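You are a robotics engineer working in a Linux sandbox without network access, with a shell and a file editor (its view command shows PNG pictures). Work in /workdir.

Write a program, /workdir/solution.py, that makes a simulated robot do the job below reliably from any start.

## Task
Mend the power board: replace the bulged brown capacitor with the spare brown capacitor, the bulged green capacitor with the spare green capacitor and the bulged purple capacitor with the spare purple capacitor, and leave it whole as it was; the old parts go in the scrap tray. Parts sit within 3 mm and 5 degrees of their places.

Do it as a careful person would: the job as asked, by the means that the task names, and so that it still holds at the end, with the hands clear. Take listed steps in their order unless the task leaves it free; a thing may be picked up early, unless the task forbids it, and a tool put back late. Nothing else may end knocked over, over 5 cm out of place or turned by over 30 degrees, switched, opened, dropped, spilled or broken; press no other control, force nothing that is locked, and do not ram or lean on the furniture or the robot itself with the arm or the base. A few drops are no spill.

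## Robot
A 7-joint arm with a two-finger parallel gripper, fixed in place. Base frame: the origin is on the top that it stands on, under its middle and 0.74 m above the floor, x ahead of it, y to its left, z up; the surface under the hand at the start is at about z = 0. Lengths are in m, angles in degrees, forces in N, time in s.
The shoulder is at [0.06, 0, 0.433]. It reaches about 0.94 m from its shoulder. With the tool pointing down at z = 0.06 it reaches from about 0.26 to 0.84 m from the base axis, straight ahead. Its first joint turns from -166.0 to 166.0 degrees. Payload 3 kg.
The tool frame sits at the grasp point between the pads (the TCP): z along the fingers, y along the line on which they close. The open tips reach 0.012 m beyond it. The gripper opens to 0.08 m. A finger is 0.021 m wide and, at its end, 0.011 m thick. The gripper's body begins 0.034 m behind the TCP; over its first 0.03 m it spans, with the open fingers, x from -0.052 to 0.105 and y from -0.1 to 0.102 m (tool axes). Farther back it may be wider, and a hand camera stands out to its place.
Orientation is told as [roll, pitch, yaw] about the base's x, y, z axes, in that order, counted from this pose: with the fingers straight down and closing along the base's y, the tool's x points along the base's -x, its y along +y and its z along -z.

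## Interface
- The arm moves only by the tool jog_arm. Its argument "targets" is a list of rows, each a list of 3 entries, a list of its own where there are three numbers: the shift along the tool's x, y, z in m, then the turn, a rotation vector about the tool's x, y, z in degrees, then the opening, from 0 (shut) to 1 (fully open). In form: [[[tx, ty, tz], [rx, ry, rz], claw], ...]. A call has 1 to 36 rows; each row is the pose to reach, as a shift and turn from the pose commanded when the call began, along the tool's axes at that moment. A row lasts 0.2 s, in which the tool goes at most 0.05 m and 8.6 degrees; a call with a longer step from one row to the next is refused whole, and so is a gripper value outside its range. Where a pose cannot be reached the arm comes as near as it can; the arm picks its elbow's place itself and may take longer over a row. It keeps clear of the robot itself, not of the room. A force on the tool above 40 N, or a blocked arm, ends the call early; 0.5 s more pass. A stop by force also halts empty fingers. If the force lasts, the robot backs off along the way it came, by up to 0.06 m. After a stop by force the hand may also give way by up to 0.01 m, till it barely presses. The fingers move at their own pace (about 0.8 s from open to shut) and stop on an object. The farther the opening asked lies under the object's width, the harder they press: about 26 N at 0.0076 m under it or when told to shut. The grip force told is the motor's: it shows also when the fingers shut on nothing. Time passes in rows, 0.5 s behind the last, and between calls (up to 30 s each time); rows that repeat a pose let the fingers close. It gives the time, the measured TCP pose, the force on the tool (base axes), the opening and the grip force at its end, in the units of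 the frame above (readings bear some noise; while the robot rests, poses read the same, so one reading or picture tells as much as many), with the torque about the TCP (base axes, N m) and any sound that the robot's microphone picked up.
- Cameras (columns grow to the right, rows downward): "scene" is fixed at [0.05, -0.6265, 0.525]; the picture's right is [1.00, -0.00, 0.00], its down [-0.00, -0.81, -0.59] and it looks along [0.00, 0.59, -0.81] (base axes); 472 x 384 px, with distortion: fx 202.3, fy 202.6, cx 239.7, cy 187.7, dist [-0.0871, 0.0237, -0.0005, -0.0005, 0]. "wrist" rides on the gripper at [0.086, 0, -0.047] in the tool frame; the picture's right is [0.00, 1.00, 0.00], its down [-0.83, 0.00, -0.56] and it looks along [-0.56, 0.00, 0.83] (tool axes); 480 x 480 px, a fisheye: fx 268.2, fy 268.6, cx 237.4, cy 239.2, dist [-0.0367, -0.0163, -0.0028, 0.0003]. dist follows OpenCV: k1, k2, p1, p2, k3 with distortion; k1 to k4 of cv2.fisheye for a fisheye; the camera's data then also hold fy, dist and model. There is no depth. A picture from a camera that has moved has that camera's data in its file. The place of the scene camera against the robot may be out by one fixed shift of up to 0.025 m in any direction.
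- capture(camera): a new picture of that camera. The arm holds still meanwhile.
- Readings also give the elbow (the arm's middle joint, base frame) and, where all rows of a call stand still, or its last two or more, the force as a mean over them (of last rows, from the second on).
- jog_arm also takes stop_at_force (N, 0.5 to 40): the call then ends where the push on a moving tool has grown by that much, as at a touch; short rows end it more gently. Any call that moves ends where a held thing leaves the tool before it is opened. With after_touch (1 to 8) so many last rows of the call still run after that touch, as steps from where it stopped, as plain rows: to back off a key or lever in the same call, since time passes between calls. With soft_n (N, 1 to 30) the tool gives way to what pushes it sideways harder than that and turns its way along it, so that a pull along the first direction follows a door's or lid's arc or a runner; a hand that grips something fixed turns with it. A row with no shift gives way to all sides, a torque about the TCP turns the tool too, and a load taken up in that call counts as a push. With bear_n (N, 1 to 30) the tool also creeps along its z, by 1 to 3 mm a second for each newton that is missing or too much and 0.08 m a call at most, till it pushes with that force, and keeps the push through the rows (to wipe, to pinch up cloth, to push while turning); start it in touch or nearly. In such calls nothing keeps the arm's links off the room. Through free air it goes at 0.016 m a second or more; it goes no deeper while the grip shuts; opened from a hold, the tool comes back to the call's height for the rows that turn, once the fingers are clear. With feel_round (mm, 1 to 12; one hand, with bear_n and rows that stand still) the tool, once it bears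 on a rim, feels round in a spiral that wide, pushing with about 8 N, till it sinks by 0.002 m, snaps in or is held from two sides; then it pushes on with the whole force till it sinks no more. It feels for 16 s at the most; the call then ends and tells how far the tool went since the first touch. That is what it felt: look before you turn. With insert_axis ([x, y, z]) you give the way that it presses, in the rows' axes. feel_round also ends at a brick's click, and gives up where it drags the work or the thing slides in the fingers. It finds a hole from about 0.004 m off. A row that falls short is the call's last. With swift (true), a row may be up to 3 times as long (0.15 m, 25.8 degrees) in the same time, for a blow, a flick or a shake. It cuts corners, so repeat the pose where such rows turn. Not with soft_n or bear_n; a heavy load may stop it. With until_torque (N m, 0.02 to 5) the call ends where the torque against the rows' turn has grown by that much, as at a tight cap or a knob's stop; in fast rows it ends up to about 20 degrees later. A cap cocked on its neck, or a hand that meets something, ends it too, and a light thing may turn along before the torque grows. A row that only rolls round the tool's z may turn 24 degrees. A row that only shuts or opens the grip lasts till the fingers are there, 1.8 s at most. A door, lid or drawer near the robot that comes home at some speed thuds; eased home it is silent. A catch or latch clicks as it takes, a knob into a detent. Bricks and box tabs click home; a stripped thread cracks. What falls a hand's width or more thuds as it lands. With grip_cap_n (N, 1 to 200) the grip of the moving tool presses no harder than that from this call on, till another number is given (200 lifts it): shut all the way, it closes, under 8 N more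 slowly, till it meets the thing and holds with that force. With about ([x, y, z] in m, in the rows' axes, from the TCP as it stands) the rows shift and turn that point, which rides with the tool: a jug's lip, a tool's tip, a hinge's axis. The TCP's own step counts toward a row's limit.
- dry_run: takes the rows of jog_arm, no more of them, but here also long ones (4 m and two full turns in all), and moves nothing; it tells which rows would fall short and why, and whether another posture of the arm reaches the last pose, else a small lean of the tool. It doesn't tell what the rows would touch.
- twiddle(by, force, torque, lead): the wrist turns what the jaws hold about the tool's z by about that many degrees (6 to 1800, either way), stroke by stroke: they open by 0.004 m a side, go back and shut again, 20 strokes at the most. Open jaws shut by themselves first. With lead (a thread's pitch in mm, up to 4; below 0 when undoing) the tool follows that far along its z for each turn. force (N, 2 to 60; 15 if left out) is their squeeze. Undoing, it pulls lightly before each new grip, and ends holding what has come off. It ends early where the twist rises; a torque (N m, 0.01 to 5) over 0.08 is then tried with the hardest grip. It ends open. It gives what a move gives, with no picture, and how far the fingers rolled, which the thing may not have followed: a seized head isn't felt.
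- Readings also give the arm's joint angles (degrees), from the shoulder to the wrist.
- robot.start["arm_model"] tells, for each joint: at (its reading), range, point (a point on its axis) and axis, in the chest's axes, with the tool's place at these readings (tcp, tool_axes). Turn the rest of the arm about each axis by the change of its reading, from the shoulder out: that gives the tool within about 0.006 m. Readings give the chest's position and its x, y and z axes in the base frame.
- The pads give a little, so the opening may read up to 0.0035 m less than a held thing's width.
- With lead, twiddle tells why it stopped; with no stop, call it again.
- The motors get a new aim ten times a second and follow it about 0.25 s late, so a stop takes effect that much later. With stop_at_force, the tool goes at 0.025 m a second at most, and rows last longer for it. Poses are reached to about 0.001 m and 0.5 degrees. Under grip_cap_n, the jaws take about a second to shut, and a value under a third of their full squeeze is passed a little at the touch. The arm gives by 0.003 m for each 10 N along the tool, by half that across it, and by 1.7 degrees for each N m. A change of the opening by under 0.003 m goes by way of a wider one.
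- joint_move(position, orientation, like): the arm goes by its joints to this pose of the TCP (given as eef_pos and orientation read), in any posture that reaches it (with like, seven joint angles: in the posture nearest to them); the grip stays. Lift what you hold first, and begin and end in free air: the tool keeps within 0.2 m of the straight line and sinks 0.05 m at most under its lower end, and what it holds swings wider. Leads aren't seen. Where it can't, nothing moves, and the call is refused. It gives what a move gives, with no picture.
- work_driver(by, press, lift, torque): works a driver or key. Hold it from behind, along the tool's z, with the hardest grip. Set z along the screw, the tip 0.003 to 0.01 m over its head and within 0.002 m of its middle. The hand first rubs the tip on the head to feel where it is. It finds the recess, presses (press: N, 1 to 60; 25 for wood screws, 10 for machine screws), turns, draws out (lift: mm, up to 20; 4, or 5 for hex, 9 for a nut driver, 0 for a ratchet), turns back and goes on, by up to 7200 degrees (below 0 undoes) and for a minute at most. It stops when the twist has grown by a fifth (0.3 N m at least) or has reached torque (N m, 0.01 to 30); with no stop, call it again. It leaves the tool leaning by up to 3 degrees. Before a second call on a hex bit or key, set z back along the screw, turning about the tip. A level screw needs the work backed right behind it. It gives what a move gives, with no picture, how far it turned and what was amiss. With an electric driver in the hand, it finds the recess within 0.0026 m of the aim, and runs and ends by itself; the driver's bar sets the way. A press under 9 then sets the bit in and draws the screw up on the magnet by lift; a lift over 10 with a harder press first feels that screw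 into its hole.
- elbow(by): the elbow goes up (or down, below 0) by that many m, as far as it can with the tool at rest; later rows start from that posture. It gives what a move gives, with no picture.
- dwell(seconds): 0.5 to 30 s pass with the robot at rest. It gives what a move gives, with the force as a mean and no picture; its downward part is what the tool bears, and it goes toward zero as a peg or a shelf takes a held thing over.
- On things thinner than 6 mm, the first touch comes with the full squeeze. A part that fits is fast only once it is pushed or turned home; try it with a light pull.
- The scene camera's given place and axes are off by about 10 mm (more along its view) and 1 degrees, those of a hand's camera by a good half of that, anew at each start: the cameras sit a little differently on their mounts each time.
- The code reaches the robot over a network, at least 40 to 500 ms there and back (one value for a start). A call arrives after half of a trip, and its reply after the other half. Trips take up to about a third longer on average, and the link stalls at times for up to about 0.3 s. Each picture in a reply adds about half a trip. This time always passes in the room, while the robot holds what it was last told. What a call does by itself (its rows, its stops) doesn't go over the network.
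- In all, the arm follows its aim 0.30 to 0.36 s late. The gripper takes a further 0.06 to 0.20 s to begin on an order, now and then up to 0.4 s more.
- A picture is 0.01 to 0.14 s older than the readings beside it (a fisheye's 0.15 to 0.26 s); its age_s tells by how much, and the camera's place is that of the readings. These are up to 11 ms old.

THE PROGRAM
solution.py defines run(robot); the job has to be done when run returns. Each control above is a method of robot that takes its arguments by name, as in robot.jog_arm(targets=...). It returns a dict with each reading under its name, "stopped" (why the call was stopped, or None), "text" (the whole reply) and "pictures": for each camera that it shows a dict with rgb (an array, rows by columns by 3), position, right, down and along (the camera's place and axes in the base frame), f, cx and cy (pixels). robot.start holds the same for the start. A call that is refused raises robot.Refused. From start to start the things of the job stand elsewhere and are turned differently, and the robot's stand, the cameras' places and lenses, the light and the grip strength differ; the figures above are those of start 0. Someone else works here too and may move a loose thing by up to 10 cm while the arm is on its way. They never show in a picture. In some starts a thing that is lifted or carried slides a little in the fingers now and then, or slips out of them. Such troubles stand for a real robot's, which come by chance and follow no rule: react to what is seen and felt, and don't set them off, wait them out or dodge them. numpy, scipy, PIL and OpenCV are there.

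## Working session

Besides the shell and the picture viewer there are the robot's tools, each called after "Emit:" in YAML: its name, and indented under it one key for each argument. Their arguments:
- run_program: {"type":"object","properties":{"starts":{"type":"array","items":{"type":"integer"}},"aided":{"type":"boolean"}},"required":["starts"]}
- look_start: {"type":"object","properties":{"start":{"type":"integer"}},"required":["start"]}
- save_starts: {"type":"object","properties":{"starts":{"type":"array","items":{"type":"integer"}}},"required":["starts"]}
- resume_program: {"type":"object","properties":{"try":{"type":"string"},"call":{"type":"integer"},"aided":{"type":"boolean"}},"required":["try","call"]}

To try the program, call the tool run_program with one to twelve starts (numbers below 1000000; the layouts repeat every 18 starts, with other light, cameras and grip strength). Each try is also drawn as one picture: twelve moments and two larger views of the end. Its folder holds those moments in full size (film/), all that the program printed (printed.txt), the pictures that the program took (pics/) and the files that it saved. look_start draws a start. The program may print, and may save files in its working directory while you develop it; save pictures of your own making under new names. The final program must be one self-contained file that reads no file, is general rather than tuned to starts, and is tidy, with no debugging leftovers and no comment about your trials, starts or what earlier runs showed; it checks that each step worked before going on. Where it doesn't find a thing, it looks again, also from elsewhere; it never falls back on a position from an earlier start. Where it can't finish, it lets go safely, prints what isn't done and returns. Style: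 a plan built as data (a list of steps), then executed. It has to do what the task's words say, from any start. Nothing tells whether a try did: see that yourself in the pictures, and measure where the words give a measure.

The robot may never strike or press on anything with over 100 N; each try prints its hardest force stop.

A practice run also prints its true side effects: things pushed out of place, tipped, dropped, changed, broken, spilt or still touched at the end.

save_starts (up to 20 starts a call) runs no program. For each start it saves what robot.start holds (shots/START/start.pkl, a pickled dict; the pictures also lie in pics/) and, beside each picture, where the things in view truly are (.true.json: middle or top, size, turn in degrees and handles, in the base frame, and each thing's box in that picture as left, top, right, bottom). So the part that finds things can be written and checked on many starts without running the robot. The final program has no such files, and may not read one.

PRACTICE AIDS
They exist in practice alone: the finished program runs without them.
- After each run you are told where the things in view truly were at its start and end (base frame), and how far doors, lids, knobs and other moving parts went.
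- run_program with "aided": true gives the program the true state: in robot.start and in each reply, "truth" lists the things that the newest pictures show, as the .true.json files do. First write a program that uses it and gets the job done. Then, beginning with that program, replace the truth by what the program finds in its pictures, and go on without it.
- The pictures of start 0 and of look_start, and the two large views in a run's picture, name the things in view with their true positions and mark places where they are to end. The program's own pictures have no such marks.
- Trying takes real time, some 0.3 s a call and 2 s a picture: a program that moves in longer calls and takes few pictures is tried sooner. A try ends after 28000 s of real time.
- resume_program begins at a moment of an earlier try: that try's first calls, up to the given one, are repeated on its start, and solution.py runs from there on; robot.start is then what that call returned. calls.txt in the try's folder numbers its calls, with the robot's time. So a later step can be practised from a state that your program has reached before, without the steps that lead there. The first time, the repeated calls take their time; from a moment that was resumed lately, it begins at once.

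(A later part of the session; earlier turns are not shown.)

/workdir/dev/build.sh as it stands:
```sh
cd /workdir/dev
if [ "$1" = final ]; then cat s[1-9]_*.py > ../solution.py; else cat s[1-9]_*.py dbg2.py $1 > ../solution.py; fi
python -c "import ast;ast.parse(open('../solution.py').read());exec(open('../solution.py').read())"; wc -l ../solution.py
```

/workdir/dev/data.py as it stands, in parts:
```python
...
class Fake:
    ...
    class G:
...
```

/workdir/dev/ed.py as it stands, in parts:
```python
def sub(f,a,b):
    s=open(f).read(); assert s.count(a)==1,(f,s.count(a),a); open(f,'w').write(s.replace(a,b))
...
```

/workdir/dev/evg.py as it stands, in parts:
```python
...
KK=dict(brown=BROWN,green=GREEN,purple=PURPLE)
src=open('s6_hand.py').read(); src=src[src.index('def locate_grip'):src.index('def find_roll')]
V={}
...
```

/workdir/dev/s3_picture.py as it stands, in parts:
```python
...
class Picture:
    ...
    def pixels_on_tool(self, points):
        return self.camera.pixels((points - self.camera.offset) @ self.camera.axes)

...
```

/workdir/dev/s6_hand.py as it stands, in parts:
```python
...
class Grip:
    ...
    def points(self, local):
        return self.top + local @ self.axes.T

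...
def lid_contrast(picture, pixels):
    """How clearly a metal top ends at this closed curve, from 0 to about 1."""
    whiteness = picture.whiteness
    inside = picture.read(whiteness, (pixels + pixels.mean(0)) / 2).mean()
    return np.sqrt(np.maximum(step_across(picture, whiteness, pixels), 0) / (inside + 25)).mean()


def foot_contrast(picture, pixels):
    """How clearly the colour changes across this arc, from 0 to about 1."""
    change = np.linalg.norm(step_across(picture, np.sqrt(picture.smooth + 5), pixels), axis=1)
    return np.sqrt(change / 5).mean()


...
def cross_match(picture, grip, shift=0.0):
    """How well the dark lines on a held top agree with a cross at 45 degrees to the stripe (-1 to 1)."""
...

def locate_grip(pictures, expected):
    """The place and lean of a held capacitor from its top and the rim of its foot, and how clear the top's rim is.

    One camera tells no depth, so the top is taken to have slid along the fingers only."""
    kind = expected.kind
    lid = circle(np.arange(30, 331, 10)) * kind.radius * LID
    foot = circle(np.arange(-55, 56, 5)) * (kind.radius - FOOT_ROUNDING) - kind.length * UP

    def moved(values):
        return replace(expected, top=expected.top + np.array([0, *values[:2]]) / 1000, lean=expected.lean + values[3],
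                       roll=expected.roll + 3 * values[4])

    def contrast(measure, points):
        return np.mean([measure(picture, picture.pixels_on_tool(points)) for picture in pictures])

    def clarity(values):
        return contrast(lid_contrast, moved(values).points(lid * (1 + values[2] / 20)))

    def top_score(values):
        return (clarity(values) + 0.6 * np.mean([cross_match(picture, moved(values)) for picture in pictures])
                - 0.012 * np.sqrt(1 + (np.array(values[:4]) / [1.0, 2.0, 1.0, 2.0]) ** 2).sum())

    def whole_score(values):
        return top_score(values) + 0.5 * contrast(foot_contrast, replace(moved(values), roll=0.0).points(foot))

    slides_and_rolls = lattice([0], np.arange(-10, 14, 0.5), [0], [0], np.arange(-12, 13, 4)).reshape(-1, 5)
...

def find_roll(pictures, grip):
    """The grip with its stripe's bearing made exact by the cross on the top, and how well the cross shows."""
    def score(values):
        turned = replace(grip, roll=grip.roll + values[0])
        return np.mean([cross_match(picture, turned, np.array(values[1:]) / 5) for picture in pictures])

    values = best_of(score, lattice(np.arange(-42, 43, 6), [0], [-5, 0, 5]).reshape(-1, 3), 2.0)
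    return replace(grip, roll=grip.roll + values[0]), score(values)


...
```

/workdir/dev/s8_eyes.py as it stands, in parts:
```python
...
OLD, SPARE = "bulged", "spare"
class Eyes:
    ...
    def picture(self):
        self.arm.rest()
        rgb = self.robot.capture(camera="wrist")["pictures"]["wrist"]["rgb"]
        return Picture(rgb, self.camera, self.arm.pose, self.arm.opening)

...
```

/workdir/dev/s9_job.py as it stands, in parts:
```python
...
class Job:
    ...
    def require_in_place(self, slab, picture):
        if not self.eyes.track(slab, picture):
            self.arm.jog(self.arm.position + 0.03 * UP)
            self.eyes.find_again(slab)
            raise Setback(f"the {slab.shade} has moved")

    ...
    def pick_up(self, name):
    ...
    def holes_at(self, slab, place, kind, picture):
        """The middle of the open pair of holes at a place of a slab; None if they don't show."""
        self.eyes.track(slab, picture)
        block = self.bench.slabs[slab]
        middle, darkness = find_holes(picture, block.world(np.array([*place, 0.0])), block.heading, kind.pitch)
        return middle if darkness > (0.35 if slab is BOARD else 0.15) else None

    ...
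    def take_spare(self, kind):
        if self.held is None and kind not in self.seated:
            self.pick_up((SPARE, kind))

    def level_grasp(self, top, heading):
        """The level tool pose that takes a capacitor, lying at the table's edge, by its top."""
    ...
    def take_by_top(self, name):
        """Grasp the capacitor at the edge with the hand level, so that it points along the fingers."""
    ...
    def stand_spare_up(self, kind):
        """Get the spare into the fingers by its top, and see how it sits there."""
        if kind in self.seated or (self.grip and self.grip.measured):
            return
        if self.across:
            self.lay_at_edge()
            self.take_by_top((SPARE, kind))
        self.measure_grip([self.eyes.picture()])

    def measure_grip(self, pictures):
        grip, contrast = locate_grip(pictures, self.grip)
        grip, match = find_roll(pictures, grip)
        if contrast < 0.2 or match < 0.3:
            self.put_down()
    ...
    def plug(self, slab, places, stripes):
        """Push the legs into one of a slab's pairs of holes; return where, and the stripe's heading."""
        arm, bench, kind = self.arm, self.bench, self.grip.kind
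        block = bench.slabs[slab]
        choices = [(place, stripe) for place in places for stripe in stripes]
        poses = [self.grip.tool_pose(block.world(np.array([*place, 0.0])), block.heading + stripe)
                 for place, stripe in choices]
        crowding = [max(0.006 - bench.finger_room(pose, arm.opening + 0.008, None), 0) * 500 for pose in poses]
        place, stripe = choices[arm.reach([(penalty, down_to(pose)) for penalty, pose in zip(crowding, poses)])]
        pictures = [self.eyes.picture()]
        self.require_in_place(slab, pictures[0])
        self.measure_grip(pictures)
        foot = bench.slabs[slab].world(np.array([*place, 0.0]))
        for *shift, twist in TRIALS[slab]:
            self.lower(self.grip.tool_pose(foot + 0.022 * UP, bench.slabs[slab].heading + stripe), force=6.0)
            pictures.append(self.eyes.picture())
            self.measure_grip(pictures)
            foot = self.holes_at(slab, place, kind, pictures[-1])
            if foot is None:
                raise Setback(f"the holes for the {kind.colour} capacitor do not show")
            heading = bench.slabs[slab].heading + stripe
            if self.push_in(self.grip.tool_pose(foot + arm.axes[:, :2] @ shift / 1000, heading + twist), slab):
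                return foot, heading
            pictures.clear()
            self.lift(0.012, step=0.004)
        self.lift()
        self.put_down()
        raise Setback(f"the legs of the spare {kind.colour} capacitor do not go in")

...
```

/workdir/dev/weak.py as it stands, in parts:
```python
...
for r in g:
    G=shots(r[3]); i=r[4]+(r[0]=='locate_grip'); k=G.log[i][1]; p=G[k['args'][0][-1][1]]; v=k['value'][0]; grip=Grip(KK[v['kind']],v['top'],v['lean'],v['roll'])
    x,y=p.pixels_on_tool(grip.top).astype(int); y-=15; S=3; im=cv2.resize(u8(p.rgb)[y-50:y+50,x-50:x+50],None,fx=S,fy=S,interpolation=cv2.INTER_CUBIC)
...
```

```bash
cd /workdir/dev; python - <<'E'
from ed import *
f='s6_hand.py'
sub(f,'def locate_grip(pictures, expected):','def locate_grip(picture, expected):')
sub(f,'''    def contrast(measure, points):
        return np.mean([measure(picture, picture.pixels_on_tool(points)) for picture in pictures])

    def clarity(values):
        return contrast(lid_contrast, moved(values).points(lid * (1 + values[2] / 20)))

    def top_score(values):
        return (clarity(values) + 0.6 * np.mean([cross_match(picture, moved(values)) for picture in pictures])
''','''    def clarity(values):
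        return lid_contrast(picture, picture.pixels_on_tool(moved(values).points(lid * (1 + values[2] / 20))))

    def top_score(values):
        return (clarity(values) + 0.6 * cross_match(picture, moved(values))
''')
sub(f,'''        return top_score(values) + 0.5 * contrast(foot_contrast, replace(moved(values), roll=0.0).points(foot))
''','''        arc = picture.pixels_on_tool(replace(moved(values), roll=0.0).points(foot))
        return top_score(values) + 0.5 * foot_contrast(picture, arc)
''')
sub(f,'def find_roll(pictures, grip):','def find_roll(picture, grip):')
sub(f,'''        turned = replace(grip, roll=grip.roll + values[0])
        return np.mean([cross_match(picture, turned, np.array(values[1:]) / 5) for picture in pictures])
''','''        return cross_match(picture, replace(grip, roll=grip.roll + values[0]), np.array(values[1:]) / 5)
''')
f='s9_job.py'
sub(f,'''            self.take_by_top((SPARE, kind))
        self.measure_grip([self.eyes.picture()])

    def measure_grip(self, pictures):
        grip, contrast = locate_grip(pictures, self.grip)
        grip, match = find_roll(pictures, grip)
''','''            self.take_by_top((SPARE, kind))
        self.measure_grip(self.eyes.picture())

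    def measure_grip(self, picture):
        grip, contrast = locate_grip(picture, self.grip)
        grip, match = find_roll(picture, grip)
''')
sub(f,'''        self.pick_up((SPARE, kind))
        self.measure_grip([self.eyes.picture()])
''','''        self.pick_up((SPARE, kind))
        self.measure_grip(self.eyes.picture())
''')
sub(f,'''        pictures = [self.eyes.picture()]
        self.require_in_place(slab, pictures[0])
        self.measure_grip(pictures)
''','''        picture = self.eyes.picture()
        self.require_in_place(slab, picture)
        self.measure_grip(picture)
''')
sub(f,'''            pictures.append(self.eyes.picture())
            self.measure_grip(pictures)
            foot = self.holes_at(slab, place, kind, pictures[-1])
''','''            picture = self.eyes.picture()
            self.measure_grip(picture)
            foot = self.holes_at(slab, place, kind, picture)
''')
sub(f,'''            pictures.clear()
''','')
sub('weak.py',"p=G[k['args'][0][-1][1]]","p=G[k['args'][0][1]]")
E
sh build.sh; cat s1_base.py s3_picture.py
```

```text
2029 ../solution.py
"""Mend the power board: swap its three bulged capacitors for the spares.

Lengths are in metres, angles in degrees, forces in newtons.  A pose is a pair
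(position, axes) in the base frame, with the axes as the columns of a matrix.
"""
from dataclasses import dataclass, replace
from functools import lru_cache
from itertools import islice

import cv2
import numpy as np
from scipy import ndimage
from scipy.optimize import least_squares, minimize
from scipy.spatial.transform import Rotation


class Setback(Exception):
    """A step did not work out."""


class NoWay(Setback):
    """The arm cannot get to a pose."""


class Slipped(Setback):
    """What was held has left the fingers."""


class Lost(Setback):
    """A thing was not found anywhere."""


# --------------------------------------------------------------------------- geometry

UP = np.array([0.0, 0.0, 1.0])
TOOL_DOWN = np.diag([-1.0, 1.0, -1.0])


def turn(axis, angle):
    return Rotation.from_euler(axis, angle, degrees=True).as_matrix()


def turn_vector(matrix):
    return Rotation.from_matrix(matrix).as_rotvec(degrees=True)


def turn_by(vector):
    return Rotation.from_rotvec(vector, degrees=True).as_matrix()


def level(heading):
    """The level unit vector with this heading."""
    return np.array([np.cos(np.radians(heading)), np.sin(np.radians(heading)), 0.0])


def heading_of(vector):
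    return float(np.degrees(np.arctan2(vector[1], vector[0])))


def wrap(angle, period=360.0):
    return (angle + period / 2) % period - period / 2


def at_height(point, z):
    return np.array([point[0], point[1], z])


def apart(one, other):
    """The distance in plan."""
    return np.linalg.norm(one[..., :2] - other[..., :2], axis=-1)


def hand_axes(heading, tilt=0.0):
    """Tool axes with the camera towards `heading` and the fingers tilted from straight down towards it."""
    return turn("z", heading + 180) @ turn("y", tilt) @ TOOL_DOWN


def axes_from_angles(angles):
    return turn("xyz", angles) @ TOOL_DOWN


def angles_from_axes(axes):
    m = axes @ TOOL_DOWN
    yaw = np.arctan2(m[1, 0], m[0, 0])
    rest = turn("z", -np.degrees(yaw)) @ m
    return np.degrees([np.arctan2(-rest[1, 2], rest[1, 1]), np.arctan2(-rest[2, 0], rest[0, 0]), yaw])


def between(start, end, step, turn_step=7.0):
    """Poses on the straight way from one pose (left out) to another."""
    shift, twist = end[0] - start[0], turn_vector(start[1].T @ end[1])
    count = max(1, int(np.ceil(max(np.linalg.norm(shift) / step, np.linalg.norm(twist) / turn_step))))
    return [(start[0] + shift * k / count, start[1] @ turn_by(twist * k / count)) for k in range(1, count + 1)]


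def lattice(*ranges):
    return np.stack(np.meshgrid(*ranges, indexing="ij"), -1)


@dataclass
class Block:
    """An upright box, or with `rounding` equal to its half sizes an upright cylinder."""
    centre: np.ndarray
    heading: float
    half: tuple
    top: float
    bottom: float = -1.0
    rounding: float = 0.0

    def local(self, points):
        return (points[..., :2] - self.centre[:2]) @ turn("z", self.heading)[:2, :2]

    def world(self, points):
        return points @ turn("z", self.heading).T + at_height(self.centre, self.top)

    def distance_in_plan(self, points):
        out = np.abs(self.local(points)) - self.half + self.rounding
        return np.linalg.norm(np.maximum(out, 0), axis=-1) + np.minimum(out.max(-1), 0) - self.rounding

    def distance(self, points):
        plan = self.distance_in_plan(points)
        rise = np.maximum(points[..., 2] - self.top, self.bottom - points[..., 2])
        return np.hypot(np.maximum(plan, 0), np.maximum(rise, 0)) + np.minimum(np.maximum(plan, rise), 0)


# --------------------------------------------------------------------------- pictures

MAT_COLOUR = np.array([70.0, 97.0, 113.0])
SHADES = {  # the ranges of the red tint, of the blue tint and of brightness
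    "mat": ((-0.45, -0.18), (0.04, 0.28), (12, 400)),
    "board": ((0.1, 0.75), (-4.0, -0.48), (30, 400)),
    "glare": ((0.02, 0.3), (-0.5, -0.12), (150, 400)),
    "foam": ((0.2, 0.52), (-0.06, 0.2), (70, 400)),
    "tray": ((0.55, 4.0), (-0.45, 0.2), (25, 400)),
    "paper": ((-0.12, 0.12), (-0.25, 0.06), (60, 400)),
    "metal": ((-0.15, 0.13), (-0.13, 0.15), (30, 400)),
    "brown": ((0.06, 0.62), (-0.35, 0.07), (8, 135)),
    "green": ((-2.0, -0.2), (-1.0, -0.1), (10, 400)),
    "purple": ((0.0, 1.0), (0.35, 2.0), (12, 400)),
}


def tint_of(colours):
    """Red and blue against green, on a log scale: what stays the same in light and shade."""
    logs = np.log(np.maximum(colours, 0) + 2.0)
    return logs[..., [0, 2]] - logs[..., 1:2]


@lru_cache
def pixel_grid(rows, columns):
    return lattice(np.arange(rows), np.arange(columns))[..., ::-1]


class Camera:
    """A camera's lens, its colour cast and its pose on what carries it."""

    def __init__(self, data, carrier=(np.zeros(3), np.eye(3))):
        self.focal, self.middle = np.array([data["f"], data["fy"]]), np.array([data["cx"], data["cy"]])
        self.distortion, self.fisheye = np.array(data["dist"], float), data["model"] == "fisheye"
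        axes = Rotation.from_matrix(np.column_stack([data["right"], data["down"], data["along"]])).as_matrix()
        self.offset, self.axes = carrier[1].T @ (data["position"] - carrier[0]), carrier[1].T @ axes
        self.gain = None

    def pixels(self, points):
        """Where points given in the camera's own frame show."""
        sideways = np.hypot(points[..., 0], points[..., 1]) + 1e-12
        angle = np.arctan2(sideways, points[..., 2])
        if self.fisheye:
            radius = angle * np.polyval([*self.distortion[::-1], 1], np.minimum(angle, 1.3) ** 2)
        else:
            plain = np.tan(np.minimum(angle, 1.4))
            radius = plain * np.polyval([*self.distortion[[1, 0]], 1], np.minimum(plain, 1.7) ** 2)
        return points[..., :2] * (radius / sideways)[..., None] * self.focal + self.middle

    def rays(self, pixels):
        """The directions, in the camera's own frame, that pixels look along."""
        angles = np.linspace(0, 1.25, 400)
        radii = (self.pixels(np.column_stack([np.sin(angles), 0 * angles, np.cos(angles)])) - self.middle)[:, 0]
        flat = (pixels - self.middle) / self.focal
        radius = np.linalg.norm(flat, axis=-1, keepdims=True) + 1e-12
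        angle = np.interp(radius, radii / self.focal[0], angles)
        return np.concatenate([flat / radius * np.sin(angle), np.cos(angle)], -1)

    def balance(self, rgb):
        """Take out the colour cast, as told by the mat (the bluest large thing) in the camera's first picture."""
        if self.gain is None:
            smooth = cv2.blur(rgb, (5, 5))
            tint = tint_of(smooth[smooth[..., 1] > 30])
            blueness = tint[:, 1] - tint[:, 0]
            mat = tint[blueness > np.percentile(blueness, 97) - 0.15]
            red, blue = np.exp(tint_of(MAT_COLOUR) - np.median(mat, axis=0))
            self.gain = np.array([red, 1, blue], np.float32)
        return rgb * self.gain


class Picture:
    """A picture, with the tool's pose and the opening of the jaws if it is the hand camera's."""

    def __init__(self, rgb, camera, carrier=(np.zeros(3), np.eye(3)), opening=None):
        self.camera, self.carrier = camera, carrier
        self.rgb = camera.balance(np.asarray(rgb, np.float32))
        self.smooth = cv2.GaussianBlur(self.rgb, (0, 0), 0.7)
        self.tint = tint_of(self.smooth).astype(np.float32)
        self.light, self.whiteness = self.smooth.max(-1), self.smooth.min(-1)
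        self.grid, self.masks = pixel_grid(*rgb.shape[:2]), {}
        self.clear = np.ones(rgb.shape[:2], bool) if opening is None else self.beside_hand(opening)

    def beside_hand(self, opening):
        """The pixels that neither the rim of the lens nor the hand takes."""
        hidden = (np.linalg.norm(self.grid - self.camera.middle, axis=-1) > 1.0 * self.camera.focal[0]).astype(np.uint8)
        finger = fingers(opening)[:, :3]
        for side in (-1, 1):
            for depth in (0.01, 0.0, -0.02):
                part = finger[(finger[:, 1] * side > 0) & (np.abs(finger[:, 2] - depth + 0.002) < 0.0125)]
                cv2.fillConvexPoly(hidden, cv2.convexHull(self.pixels_on_tool(part).astype(np.int32)), 1)
        front = self.pixels_on_tool(spheres([0.018], np.linspace(-0.11, 0.11, 21), [-0.031], 0)[:, :3])
        cv2.fillPoly(hidden, [np.vstack([front, [[1000, 1000], [-500, 1000]]]).astype(np.int32)], 1)
        return cv2.dilate(hidden, np.ones((9, 9), np.uint8)) == 0

    @property
    def position(self):
        return self.carrier[0] + self.carrier[1] @ self.camera.offset

    @property
    def axes(self):
        return self.carrier[1] @ self.camera.axes

    def pixels(self, points):
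        return self.camera.pixels((points - self.position) @ self.axes)

    def pixels_on_tool(self, points):
        return self.camera.pixels((points - self.camera.offset) @ self.camera.axes)

    def on_plane(self, pixels, z):
        """The points at height z that the pixels show; far away for those that look too level."""
        rays = self.camera.rays(pixels) @ self.axes.T
        return self.position + rays * (z - self.position[2]) / np.minimum(rays[..., 2:], -1e-3)

    @staticmethod
    def read(image, pixels):
        """The values of an image at any pixel positions; 0 outside it."""
        flat = pixels.reshape(-1, 2).astype(np.float32)
        rows = np.pad(flat, ((0, -len(flat) % 1000), (0, 0))).reshape(-1, 1000, 2)
        values = cv2.remap(np.asarray(image, np.float32), rows, None, cv2.INTER_LINEAR)
        return values.reshape((-1,) + image.shape[2:])[:len(flat)].reshape(pixels.shape[:-1] + image.shape[2:])

    def sample(self, image, points):
        return self.read(image, self.pixels(points))

    def shows(self, points):
        return self.sample(self.clear, points) > 0.99

    def mask(self, *shades):
        """The pixels that have one of these shades."""
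        if shades not in self.masks:
            values = np.dstack([self.tint, self.light])
            inside = [cv2.inRange(values, *np.array(SHADES[shade], float).T) > 0 for shade in shades]
            self.masks[shades] = np.any(inside, axis=0) & self.clear
        return self.masks[shades]
```

Emit:
run_program:
  starts: [2012,2013,2014,2015,2016,2017,30011,41234,52345,63457,74568,85679]
  aided: true

```text
start 2012: the program ran to its end; ended at 578 s after 455 calls; force stops 0; side effects: none; picture: runs/049_start2012/film.png
truly, at the start (base frame, m): dead power board middle [0.3, -0.01, 0.031], turned -3.0 degrees; spare brown capacitor middle [0.462, -0.148, 0.009], turned -51.0 degrees; spare green capacitor middle [0.474, -0.013, 0.008], turned 94.0 degrees; spare purple capacitor middle [0.538, -0.186, 0.006], turned 48.0 degrees; bulged brown capacitor middle [0.268, -0.044, 0.045], turned -3.0 degrees; bulged green capacitor middle [0.346, -0.01, 0.041], turned -3.0 degrees; bulged purple capacitor middle [0.378, -0.05, 0.039], turned -3.0 degrees; scrap top [0.598, 0.041, 0.004], turned -4.0 degrees; spares tray middle [0.555, -0.097, 0.007], turned 0.0 degrees
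truly, at the end (base frame, m): dead power board middle [0.3, -0.01, 0.031], turned -3.0 degrees; spare brown capacitor middle [0.268, -0.044, 0.043], turned -3.0 degrees; spare green capacitor middle [0.346, -0.01, 0.04], turned -3.0 degrees; spare purple capacitor middle [0.378, -0.05, 0.038], turned -4.0 degrees; bulged brown capacitor middle [0.631, 0.048, 0.013], turned -59.0 degrees; bulged green capacitor middle [0.585, 0.043, 0.012], turned -16.0 degrees; bulged purple capacitor middle [0.56, 0.048, 0.01], turned 147.0 degrees; scrap top [0.598, 0.041, 0.004], turned -4.0 degrees; spares tray middle [0.555, -0.097, 0.007], turned 0.0 degrees; scrap tray middle [0.598, 0.041, 0.014], turned -4.0 degrees; orange plug middle [0.216, 0.228, 0.009], turned 0.0 degrees; red plug middle [0.181, 0.228, 0.009], turned 0.0 degrees; repair leaflet middle [0.483, 0.317, 0.133], turned 0.0 degrees; purple plug middle [0.146, 0.228, 0.009], turned 0.0 degrees; pink plug middle [0.111, 0.228, 0.009], turned 0.0 degrees; orange lead middle [0.216, 0.341, 0.006]
12 of 12 cpu 47 MB 275 []

start 2013: the program ran to its end; ended at 535 s after 294 calls; force stops 0; side effects: none; picture: runs/049_start2013/film.png
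truly, at the start (base frame, m): dead power board middle [0.314, -0.056, 0.031], turned -25.0 degrees; spare brown capacitor middle [0.734, -0.166, 0.009], turned -108.0 degrees; spare green capacitor middle [0.709, -0.091, 0.008], turned 107.0 degrees; spare purple capacitor middle [0.691, -0.048, 0.006], turned 95.0 degrees; bulged brown capacitor middle [0.271, -0.076, 0.045], turned -25.0 degrees; bulged green capacitor middle [0.356, -0.074, 0.041], turned -25.0 degrees; bulged purple capacitor middle [0.371, -0.123, 0.039], turned -25.0 degrees; scrap top [0.604, 0.064, 0.004], turned 21.0 degrees; repair leaflet middle [0.483, 0.292, 0.133], turned -5.0 degrees; dusting brush middle [0.73, 0.283, 0.065], turned 180.0 degrees; dust blower middle [0.735, 0.213, 0.059], turned 180.0 degrees; scrap tray middle [0.604, 0.064, 0.014], turned 21.0 degrees; screen spray middle [0.8, 0.283, 0.062], turned 0.0 degrees; orange plug middle [0.216, 0.228, 0.009], turned 0.0 degrees; swab tube middle [0.805, 0.213, 0.047], turned 0.0 degrees; orange lead middle [0.216, 0.341, 0.006]
truly, at the end (base frame, m): dead power board middle [0.314, -0.056, 0.031], turned -25.0 degrees; spare brown capacitor middle [0.272, -0.077, 0.043], turned -25.0 degrees; spare green capacitor middle [0.709, -0.091, 0.008], turned 107.0 degrees; spare purple capacitor middle [0.691, -0.048, 0.006], turned 95.0 degrees; bulged brown capacitor middle [0.619, 0.073, 0.013], turned -59.0 degrees; bulged green capacitor middle [0.356, -0.074, 0.041], turned -25.0 degrees; bulged purple capacitor middle [0.371, -0.123, 0.039], turned -25.0 degrees; scrap top [0.604, 0.064, 0.004], turned 21.0 degrees; spares tray middle [0.611, -0.095, 0.007], turned 14.0 degrees; scrap tray middle [0.604, 0.064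, 0.014], turned 21.0 degrees; repair leaflet middle [0.483, 0.292, 0.133], turned -5.0 degrees
6 of 12 cpu 285 MB 252 ['the arm was stopped on its way', 'the spare brown capacitor cannot be got at', 'the spare brown capacitor is not to be seen', 'Not done: seat the spare brown capacitor; put the bulged green capacitor in the scrap tray; seat the spare green capacitor; put the bulged purple capacitor in the scrap tray; seat the spare purple capacitor; check the mended board']

start 2014: the program ran to its end; ended at 712 s after 542 calls; force stops 0; side effects: none; picture: runs/049_start2014/film.png
truly, at the start (base frame, m): dead power board middle [0.32, 0.073, 0.031], turned 26.0 degrees; spare brown capacitor middle [0.586, -0.065, 0.009], turned 69.0 degrees; spare green capacitor middle [0.644, -0.08, 0.008], turned 179.0 degrees; spare purple capacitor middle [0.665, 0.044, 0.006], turned 85.0 degrees; bulged brown capacitor middle [0.309, 0.027, 0.045], turned 26.0 degrees; bulged green capacitor middle [0.36, 0.095, 0.041], turned 26.0 degrees; bulged purple capacitor middle [0.407, 0.076, 0.039], turned 26.0 degrees; scrap top [0.583, 0.174, 0.004], turned 13.0 degrees; spares tray middle [0.558, 0.023, 0.007], turned -1.0 degrees; scrap tray middle [0.583, 0.174, 0.014], turned 13.0 degrees
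truly, at the end (base frame, m): dead power board middle [0.32, 0.073, 0.031], turned 26.0 degrees; spare brown capacitor middle [0.309, 0.027, 0.043], turned 26.0 degrees; spare green capacitor middle [0.36, 0.095, 0.04], turned 26.0 degrees; spare purple capacitor middle [0.407, 0.076, 0.037], turned 26.0 degrees; bulged brown capacitor middle [0.572, 0.188, 0.013], turned 166.0 degrees; bulged green capacitor middle [0.618, 0.221, 0.012], turned 121.0 degrees; bulged purple capacitor middle [0.603, 0.187, 0.01], turned 63.0 degrees; scrap top [0.583, 0.174, 0.004], turned 13.0 degrees; spares tray middle [0.558, 0.023, 0.007], turned -1.0 degrees; scrap tray middle [0.583, 0.174, 0.014], turned 13.0 degrees; repair leaflet middle [0.475, 0.384, 0.133], turned 6.0 degrees; orange plug middle [0.216, 0.328, 0.009], turned 0.0 degrees; red plug middle [0.181, 0.328, 0.009], turned 0.0 degrees; purple plug middle [0.146, 0.328, 0.009], turned 0.0 degrees; pink plug middle [0.111, 0.328, 0.009], turned 0.0 degrees; white plug middle [0.076, 0.328, 0.009], turned 0.0 degrees
12 of 12 cpu 56 MB 282 ['the sound top of the spare purple capacitor does not show in the fingers']

start 2015: the program ran to its end; ended at 658 s after 600 calls; force stops 0; side effects: none; picture: runs/049_start2015/film.png
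truly, at the start (base frame, m): dead power board middle [0.212, -0.204, 0.031], turned -79.0 degrees; spare brown capacitor middle [0.391, -0.57, 0.009], turned -104.0 degrees; spare green capacitor middle [0.253, -0.388, 0.008], turned 74.0 degrees; spare purple capacitor middle [0.284, -0.499, 0.006], turned 77.0 degrees; bulged brown capacitor middle [0.171, -0.181, 0.045], turned -79.0 degrees; bulged green capacitor middle [0.223, -0.248, 0.041], turned -79.0 degrees; bulged purple capacitor middle [0.192, -0.289, 0.039], turned -79.0 degrees; scrap top [0.464, -0.371, 0.004], turned -41.0 degrees; spares tray middle [0.35, -0.45, 0.007], turned -46.0 degrees; scrap tray middle [0.464, -0.371, 0.014], turned -41.0 degrees; repair leaflet middle [0.557, -0.123, 0.133], turned -40.0 degrees; dust blower middle [0.67, -0.369, 0.059], turned 135.0 degrees
truly, at the end (base frame, m): dead power board middle [0.212, -0.204, 0.031], turned -79.0 degrees; spare brown capacitor middle [0.171, -0.181, 0.043], turned -79.0 degrees; spare green capacitor middle [0.223, -0.249, 0.04], turned -79.0 degrees; spare purple capacitor middle [0.192, -0.289, 0.038], turned -79.0 degrees; bulged brown capacitor middle [0.482, -0.369, 0.013], turned 80.0 degrees; bulged green capacitor middle [0.411, -0.375, 0.012], turned -129.0 degrees; bulged purple capacitor middle [0.461, -0.312, 0.011], turned -114.0 degrees; scrap top [0.464, -0.371, 0.004], turned -41.0 degrees; spares tray middle [0.35, -0.45, 0.007], turned -46.0 degrees; orange plug middle [0.314, 0.008, 0.009], turned -45.0 degrees; scrap tray middle [0.464, -0.371, 0.014], turned -41.0 degrees; red plug middle [0.289, 0.033, 0.009], turned -45.0 degrees; repair leaflet middle [0.557, -0.123, 0.133], turned -40.0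 degrees; purple plug middle [0.264, 0.058, 0.009], turned -45.0 degrees; pink plug middle [0.24, 0.083, 0.009], turned -45.0 degrees; white plug middle [0.215, 0.107, 0.009], turned -45.0 degrees
12 of 12 cpu 61 MB 284 ['the spare green capacitor is no longer where it was']

start 2016: the program ran to its end; ended at 621 s after 483 calls; force stops 0; side effects: none; picture: runs/049_start2016/film.png
truly, at the start (base frame, m): dead power board middle [0.132, -0.31, 0.031], turned -88.0 degrees; spare brown capacitor middle [-0.025, -0.457, 0.009], turned 95.0 degrees; spare green capacitor middle [0.081, -0.522, 0.008], turned -114.0 degrees; spare purple capacitor middle [0.057, -0.653, 0.006], turned 5.0 degrees; bulged brown capacitor middle [0.095, -0.282, 0.045], turned -88.0 degrees; bulged green capacitor middle [0.136, -0.356, 0.041], turned -88.0 degrees; bulged purple capacitor middle [0.099, -0.392, 0.039], turned -88.0 degrees; scrap top [0.168, -0.542, 0.004], turned -92.0 degrees; repair leaflet middle [0.417, -0.479, 0.133], turned -80.0 degrees; scrap tray middle [0.168, -0.542, 0.014], turned -92.0 degrees; orange plug middle [0.328, -0.216, 0.009], turned -90.0 degrees; red plug middle [0.328, -0.181, 0.009], turned -90.0 degrees; orange lead middle [0.441, -0.216, 0.006]; purple plug middle [0.328, -0.146, 0.009], turned -90.0 degrees; dust blower middle [0.313, -0.735, 0.059], turned 90.0 degrees; red lead middle [0.441, -0.181, 0.006]
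truly, at the end (base frame, m): dead power board middle [0.132, -0.31, 0.031], turned -88.0 degrees; spare brown capacitor middle [0.095, -0.282, 0.043], turned -88.0 degrees; spare green capacitor middle [0.136, -0.357, 0.04], turned -88.0 degrees; spare purple capacitor middle [0.099, -0.392, 0.038], turned -88.0 degrees; bulged brown capacitor middle [0.157, -0.545, 0.013], turned -148.0 degrees; bulged green capacitor middle [0.197, -0.511, 0.012], turned -104.0 degrees; bulged purple capacitor middle [0.183, -0.566, 0.01], turned -26.0 degrees; scrap top [0.168, -0.542, 0.004], turned -92.0 degrees; scrap tray middle [0.168, -0.542, 0.014], turned -92.0 degrees; orange plug middle [0.328, -0.216, 0.009], turned -90.0 degrees; red plug middle [0.328, -0.181, 0.009], turned -90.0 degrees; spares tray middle [-0.028, -0.593, 0.007], turned -105.0 degrees; repair leaflet middle [0.417, -0.479, 0.133], turned -80.0 degrees; purple plug middle [0.328, -0.146, 0.009], turned -90.0 degrees; pink plug middle [0.328, -0.111, 0.009], turned -90.0 degrees; white plug middle [0.328, -0.076, 0.009], turned -90.0 degrees
12 of 12 cpu 48 MB 276 []

start 2017: the program ran to its end; ended at 597 s after 485 calls; force stops 0; side effects: none; picture: runs/049_start2017/film.png
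truly, at the start (base frame, m): dead power board middle [0.276, 0.129, 0.031], turned 22.0 degrees; spare brown capacitor middle [0.607, 0.282, 0.009], turned -49.0 degrees; spare green capacitor middle [0.524, 0.257, 0.008], turned 29.0 degrees; spare purple capacitor middle [0.587, 0.34, 0.006], turned -93.0 degrees; bulged brown capacitor middle [0.262, 0.084, 0.045], turned 22.0 degrees; bulged green capacitor middle [0.318, 0.148, 0.041], turned 22.0 degrees; bulged purple capacitor middle [0.364, 0.125, 0.039], turned 22.0 degrees; scrap top [0.418, 0.411, 0.004], turned 36.0 degrees; spares tray middle [0.469, 0.283, 0.007], turned 47.0 degrees; scrap tray middle [0.418, 0.411, 0.014], turned 36.0 degrees
truly, at the end (base frame, m): dead power board middle [0.276, 0.129, 0.031], turned 22.0 degrees; spare brown capacitor middle [0.262, 0.084, 0.043], turned 22.0 degrees; spare green capacitor middle [0.319, 0.148, 0.04], turned 22.0 degrees; spare purple capacitor middle [0.364, 0.125, 0.038], turned 22.0 degrees; bulged brown capacitor middle [0.432, 0.406, 0.013], turned -106.0 degrees; bulged green capacitor middle [0.388, 0.391, 0.012], turned 28.0 degrees; bulged purple capacitor middle [0.448, 0.441, 0.01], turned -69.0 degrees; scrap top [0.418, 0.411, 0.004], turned 36.0 degrees; spares tray middle [0.469, 0.283, 0.007], turned 47.0 degrees; scrap tray middle [0.418, 0.411, 0.014], turned 36.0 degrees; orange plug middle [0.027, 0.279, 0.009], turned 45.0 degrees; red plug middle [0.002, 0.254, 0.009], turned 45.0 degrees; purple plug middle [-0.023, 0.229, 0.009], turned 45.0 degrees; repair leaflet middle [0.169, 0.516, 0.133], turned 40.0 degrees; pink plug middle [-0.047, 0.204, 0.009], turned 45.0 degrees; white plug middle [-0.072, 0.18,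 0.009], turned 45.0 degrees
12 of 12 cpu 48 MB 279 []

start 30011: the program ran to its end; ended at 638 s after 542 calls; force stops 0; side effects: none; picture: runs/049_start30011/film.png
truly, at the start (base frame, m): dead power board middle [0.297, 0.108, 0.031], turned -24.0 degrees; spare brown capacitor middle [0.459, -0.021, 0.009], turned -19.0 degrees; spare green capacitor middle [0.724, 0.064, 0.008], turned 37.0 degrees; spare purple capacitor middle [0.422, -0.048, 0.006], turned -91.0 degrees; bulged brown capacitor middle [0.255, 0.087, 0.045], turned -24.0 degrees; bulged green capacitor middle [0.34, 0.091, 0.041], turned -24.0 degrees; bulged purple capacitor middle [0.356, 0.043, 0.039], turned -24.0 degrees; scrap top [0.589, 0.175, 0.004], turned -9.0 degrees; repair leaflet middle [0.476, 0.38, 0.133], turned 5.0 degrees; orange plug middle [0.216, 0.328, 0.009], turned 0.0 degrees; red plug middle [0.181, 0.328, 0.009], turned 0.0 degrees; purple plug middle [0.146, 0.328, 0.009], turned 0.0 degrees; orange lead middle [0.216, 0.441, 0.006]; scrap tray middle [0.589, 0.175, 0.014], turned -9.0 degrees; red lead middle [0.181, 0.441, 0.006]; pink plug middle [0.111, 0.328, 0.009], turned 0.0 degrees
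truly, at the end (base frame, m): dead power board middle [0.297, 0.108, 0.031], turned -24.0 degrees; spare brown capacitor middle [0.255, 0.087, 0.043], turned -24.0 degrees; spare green capacitor middle [0.34, 0.091, 0.04], turned -24.0 degrees; spare purple capacitor middle [0.356, 0.043, 0.038], turned -23.0 degrees; bulged brown capacitor middle [0.623, 0.181, 0.013], turned -59.0 degrees; bulged green capacitor middle [0.553, 0.157, 0.012], turned 122.0 degrees; scrap top [0.589, 0.175, 0.004], turned -9.0 degrees; spares tray middle [0.562, 0.011, 0.007], turned 4.0 degrees; scrap tray middle [0.589, 0.175, 0.014], turned -9.0 degrees; orange plug middle [0.216, 0.328, 0.009], turned 0.0 degrees; repair leaflet middle [0.476, 0.38, 0.133], turned 5.0 degrees; red plug middle [0.181, 0.328, 0.009], turned 0.0 degrees; purple plug middle [0.146, 0.328, 0.009], turned 0.0 degrees; pink plug middle [0.111, 0.328, 0.009], turned 0.0 degrees; white plug middle [0.076, 0.328, 0.009], turned 0.0 degrees; orange lead middle [0.216, 0.441, 0.006]
12 of 12 cpu 57 MB 278 ['the spare green capacitor is no longer where it was']

start 41234: the program ran to its end; ended at 634 s after 475 calls; force stops 0; side effects: none; picture: runs/049_start41234/film.png
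truly, at the start (base frame, m): dead power board middle [0.3, -0.01, 0.031], turned -3.0 degrees; spare brown capacitor middle [0.462, -0.148, 0.009], turned -51.0 degrees; spare green capacitor middle [0.474, -0.013, 0.008], turned 94.0 degrees; spare purple capacitor middle [0.538, -0.186, 0.006], turned 48.0 degrees; bulged brown capacitor middle [0.268, -0.044, 0.045], turned -3.0 degrees; bulged green capacitor middle [0.346, -0.011, 0.041], turned -3.0 degrees; bulged purple capacitor middle [0.378, -0.05, 0.039], turned -3.0 degrees; scrap top [0.598, 0.04, 0.004], turned -4.0 degrees; scrap tray middle [0.598, 0.04, 0.014], turned -4.0 degrees; spares tray middle [0.555, -0.097, 0.007], turned 0.0 degrees; repair leaflet middle [0.483, 0.317, 0.133], turned 0.0 degrees; dust blower middle [0.735, 0.213, 0.059], turned 180.0 degrees; dusting brush middle [0.73, 0.283, 0.065], turned 180.0 degrees
truly, at the end (base frame, m): dead power board middle [0.3, -0.01, 0.031], turned -3.0 degrees; spare brown capacitor middle [0.268, -0.044, 0.043], turned -3.0 degrees; spare green capacitor middle [0.346, -0.011, 0.04], turned -3.0 degrees; spare purple capacitor middle [0.378, -0.05, 0.038], turned -3.0 degrees; bulged brown capacitor middle [0.607, 0.053, 0.013], turned -151.0 degrees; bulged green capacitor middle [0.568, 0.048, 0.012], turned -16.0 degrees; bulged purple capacitor middle [0.627, 0.013, 0.01], turned 150.0 degrees; scrap top [0.598, 0.041, 0.004], turned -4.0 degrees; spares tray middle [0.555, -0.096, 0.007], turned -1.0 degrees; scrap tray middle [0.598, 0.041, 0.014], turned -4.0 degrees; orange plug middle [0.216, 0.228, 0.009], turned 0.0 degrees; red plug middle [0.181, 0.228, 0.009], turned 0.0 degrees; repair leaflet middle [0.483,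 0.317, 0.133], turned 0.0 degrees; purple plug middle [0.146, 0.228, 0.009], turned 0.0 degrees; pink plug middle [0.111, 0.228, 0.009], turned 0.0 degrees; orange lead middle [0.216, 0.341, 0.006]
12 of 12 cpu 50 MB 276 []

start 52345: the program ran to its end; ended at 546 s after 484 calls; force stops 0; side effects: none; picture: runs/049_start52345/film.png
truly, at the start (base frame, m): dead power board middle [0.276, 0.129, 0.031], turned 22.0 degrees; spare brown capacitor middle [0.607, 0.282, 0.009], turned -49.0 degrees; spare green capacitor middle [0.524, 0.257, 0.008], turned 29.0 degrees; spare purple capacitor middle [0.587, 0.34, 0.006], turned -93.0 degrees; bulged brown capacitor middle [0.262, 0.084, 0.045], turned 22.0 degrees; bulged green capacitor middle [0.318, 0.148, 0.041], turned 22.0 degrees; bulged purple capacitor middle [0.364, 0.125, 0.039], turned 22.0 degrees; scrap top [0.418, 0.411, 0.004], turned 36.0 degrees; scrap tray middle [0.418, 0.411, 0.014], turned 36.0 degrees; spares tray middle [0.469, 0.283, 0.007], turned 47.0 degrees; repair leaflet middle [0.169, 0.516, 0.133], turned 40.0 degrees; dust blower middle [0.404, 0.635, 0.059], turned -135.0 degrees; dusting brush middle [0.351, 0.681, 0.065], turned -135.0 degrees
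truly, at the end (base frame, m): dead power board middle [0.276, 0.129, 0.031], turned 22.0 degrees; spare brown capacitor middle [0.262, 0.084, 0.043], turned 22.0 degrees; spare green capacitor middle [0.319, 0.148, 0.04], turned 22.0 degrees; spare purple capacitor middle [0.364, 0.125, 0.038], turned 22.0 degrees; scrap top [0.418, 0.411, 0.004], turned 36.0 degrees; spares tray middle [0.469, 0.283, 0.007], turned 47.0 degrees; scrap tray middle [0.418, 0.411, 0.014], turned 36.0 degrees; orange plug middle [0.027, 0.279, 0.009], turned 45.0 degrees; repair leaflet middle [0.169, 0.516, 0.133], turned 40.0 degrees
12 of 12 cpu 46 MB 275 []

start 63457: the program ran to its end; ended at 702 s after 528 calls; force stops 0; side effects: none; picture: runs/049_start63457/film.png
truly, at the start (base frame, m): dead power board middle [0.298, 0.02, 0.031], turned -13.0 degrees; spare brown capacitor middle [0.697, -0.048, 0.009], turned -95.0 degrees; spare green capacitor middle [0.68, -0.182, 0.008], turned -118.0 degrees; spare purple capacitor middle [0.778, -0.008, 0.007], turned -16.0 degrees; bulged brown capacitor middle [0.26, -0.008, 0.045], turned -13.0 degrees; bulged green capacitor middle [0.343, 0.012, 0.041], turned -13.0 degrees; bulged purple capacitor middle [0.368, -0.033, 0.039], turned -13.0 degrees; scrap top [0.526, 0.048, 0.004], turned 13.0 degrees; scrap tray middle [0.526, 0.048, 0.014], turned 13.0 degrees; spares tray middle [0.525, -0.096, 0.007], turned -2.0 degrees; repair leaflet middle [0.472, 0.282, 0.133], turned 6.0 degrees
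truly, at the end (base frame, m): dead power board middle [0.298, 0.02, 0.031], turned -13.0 degrees; spare brown capacitor middle [0.261, -0.009, 0.043], turned -13.0 degrees; spare green capacitor middle [0.343, 0.011, 0.04], turned -13.0 degrees; spare purple capacitor middle [0.367, -0.033, 0.038], turned -13.0 degrees; bulged brown capacitor middle [0.541, 0.045, 0.013], turned -104.0 degrees; bulged green capacitor middle [0.51, 0.014, 0.012], turned -147.0 degrees; bulged purple capacitor middle [0.497, 0.049, 0.01], turned -108.0 degrees; scrap top [0.526, 0.048, 0.004], turned 13.0 degrees; scrap tray middle [0.526, 0.048, 0.014], turned 13.0 degrees; spares tray middle [0.525, -0.096, 0.007], turned -2.0 degrees; repair leaflet middle [0.472, 0.282, 0.133], turned 6.0 degrees; orange plug middle [0.216, 0.228, 0.009], turned 0.0 degrees; red plug middle [0.181, 0.228, 0.009], turned 0.0 degrees; purple plug middle [0.146, 0.228, 0.009], turned 0.0 degrees; pink plug middle [0.111, 0.228, 0.009], turned 0.0 degrees; orange lead middle [0.216, 0.341, 0.006]
12 of 12 cpu 55 MB 280 []

start 74568: the program ran to its end; ended at 818 s after 571 calls; force stops 0; side effects: none; picture: runs/049_start74568/film.png
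truly, at the start (base frame, m): dead power board middle [0.276, -0.156, 0.031], turned -77.0 degrees; spare brown capacitor middle [0.419, -0.527, 0.009], turned 133.0 degrees; spare green capacitor middle [0.382, -0.328, 0.023], turned -107.0 degrees; spare purple capacitor middle [0.43, -0.353, 0.006], turned -4.0 degrees; bulged brown capacitor middle [0.234, -0.135, 0.045], turned -77.0 degrees; bulged green capacitor middle [0.289, -0.2, 0.041], turned -77.0 degrees; bulged purple capacitor middle [0.259, -0.242, 0.039], turned -77.0 degrees; scrap top [0.517, -0.274, 0.004], turned -32.0 degrees; spares tray middle [0.395, -0.39, 0.007], turned -45.0 degrees
truly, at the end (base frame, m): dead power board middle [0.276, -0.156, 0.031], turned -77.0 degrees; spare brown capacitor middle [0.234, -0.135, 0.043], turned -77.0 degrees; spare green capacitor middle [0.289, -0.2, 0.04], turned -77.0 degrees; spare purple capacitor middle [0.259, -0.242, 0.038], turned -77.0 degrees; bulged brown capacitor middle [0.5, -0.285, 0.013], turned 134.0 degrees; bulged green capacitor middle [0.554, -0.304, 0.012], turned -105.0 degrees; bulged purple capacitor middle [0.496, -0.234, 0.01], turned -32.0 degrees; scrap top [0.517, -0.274, 0.004], turned -32.0 degrees; spares tray middle [0.393, -0.389, 0.007], turned -45.0 degrees; scrap tray middle [0.517, -0.274, 0.014], turned -32.0 degrees; orange plug middle [0.385, 0.079, 0.009], turned -45.0 degrees; red plug middle [0.36, 0.104, 0.009], turned -45.0 degrees; repair leaflet middle [0.618, -0.059, 0.133], turned -53.0 degrees; purple plug middle [0.335, 0.129, 0.009], turned -45.0 degrees; pink plug middle [0.31, 0.153, 0.009], turned -45.0 degrees; white plug middle [0.286, 0.178, 0.009], turned -45.0 degrees
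12 of 12 cpu 57 MB 282 ['the spare green capacitor does not come out of the foam', 'the spare green capacitor does not come out of the foam']

start 85679: the program ran to its end; ended at 708 s after 543 calls; force stops 0; side effects: none; picture: runs/049_start85679/film.png
truly, at the start (base frame, m): dead power board middle [0.212, -0.204, 0.031], turned -79.0 degrees; spare brown capacitor middle [0.391, -0.57, 0.009], turned -104.0 degrees; spare green capacitor middle [0.253, -0.388, 0.008], turned 74.0 degrees; spare purple capacitor middle [0.284, -0.499, 0.006], turned 77.0 degrees; bulged brown capacitor middle [0.171, -0.181, 0.045], turned -79.0 degrees; bulged green capacitor middle [0.223, -0.248, 0.041], turned -79.0 degrees; bulged purple capacitor middle [0.192, -0.289, 0.039], turned -79.0 degrees; scrap top [0.464, -0.371, 0.004], turned -41.0 degrees; scrap tray middle [0.464, -0.371, 0.014], turned -41.0 degrees; spares tray middle [0.35, -0.45, 0.007], turned -46.0 degrees; repair leaflet middle [0.557, -0.123, 0.133], turned -40.0 degrees; dust blower middle [0.67, -0.369, 0.059], turned 135.0 degrees; orange plug middle [0.314, 0.008, 0.009], turned -45.0 degrees; red plug middle [0.289, 0.033, 0.009], turned -45.0 degrees; dusting brush middle [0.716, -0.316, 0.065], turned 135.0 degrees
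truly, at the end (base frame, m): dead power board middle [0.212, -0.204, 0.031], turned -79.0 degrees; spare brown capacitor middle [0.171, -0.181, 0.043], turned -79.0 degrees; spare green capacitor middle [0.223, -0.249, 0.04], turned -79.0 degrees; spare purple capacitor middle [0.192, -0.289, 0.038], turned -79.0 degrees; bulged brown capacitor middle [0.457, -0.391, 0.013], turned 80.0 degrees; bulged green capacitor middle [0.423, -0.376, 0.012], turned 92.0 degrees; bulged purple capacitor middle [0.451, -0.349, 0.01], turned -160.0 degrees; scrap top [0.464, -0.371, 0.004], turned -41.0 degrees; spares tray middle [0.35, -0.45, 0.007], turned -46.0 degrees; scrap tray middle [0.464, -0.371, 0.014], turned -41.0 degrees; orange plug middle [0.314, 0.008, 0.009], turned -45.0 degrees; red plug middle [0.289, 0.033, 0.009], turned -45.0 degrees; repair leaflet middle [0.557, -0.123, 0.133], turned -40.0 degrees; purple plug middle [0.264, 0.058, 0.009], turned -45.0 degrees; pink plug middle [0.24, 0.083, 0.009], turned -45.0 degrees; white plug middle [0.215, 0.107, 0.009], turned -45.0 degrees
12 of 12 cpu 57 MB 278 []
```

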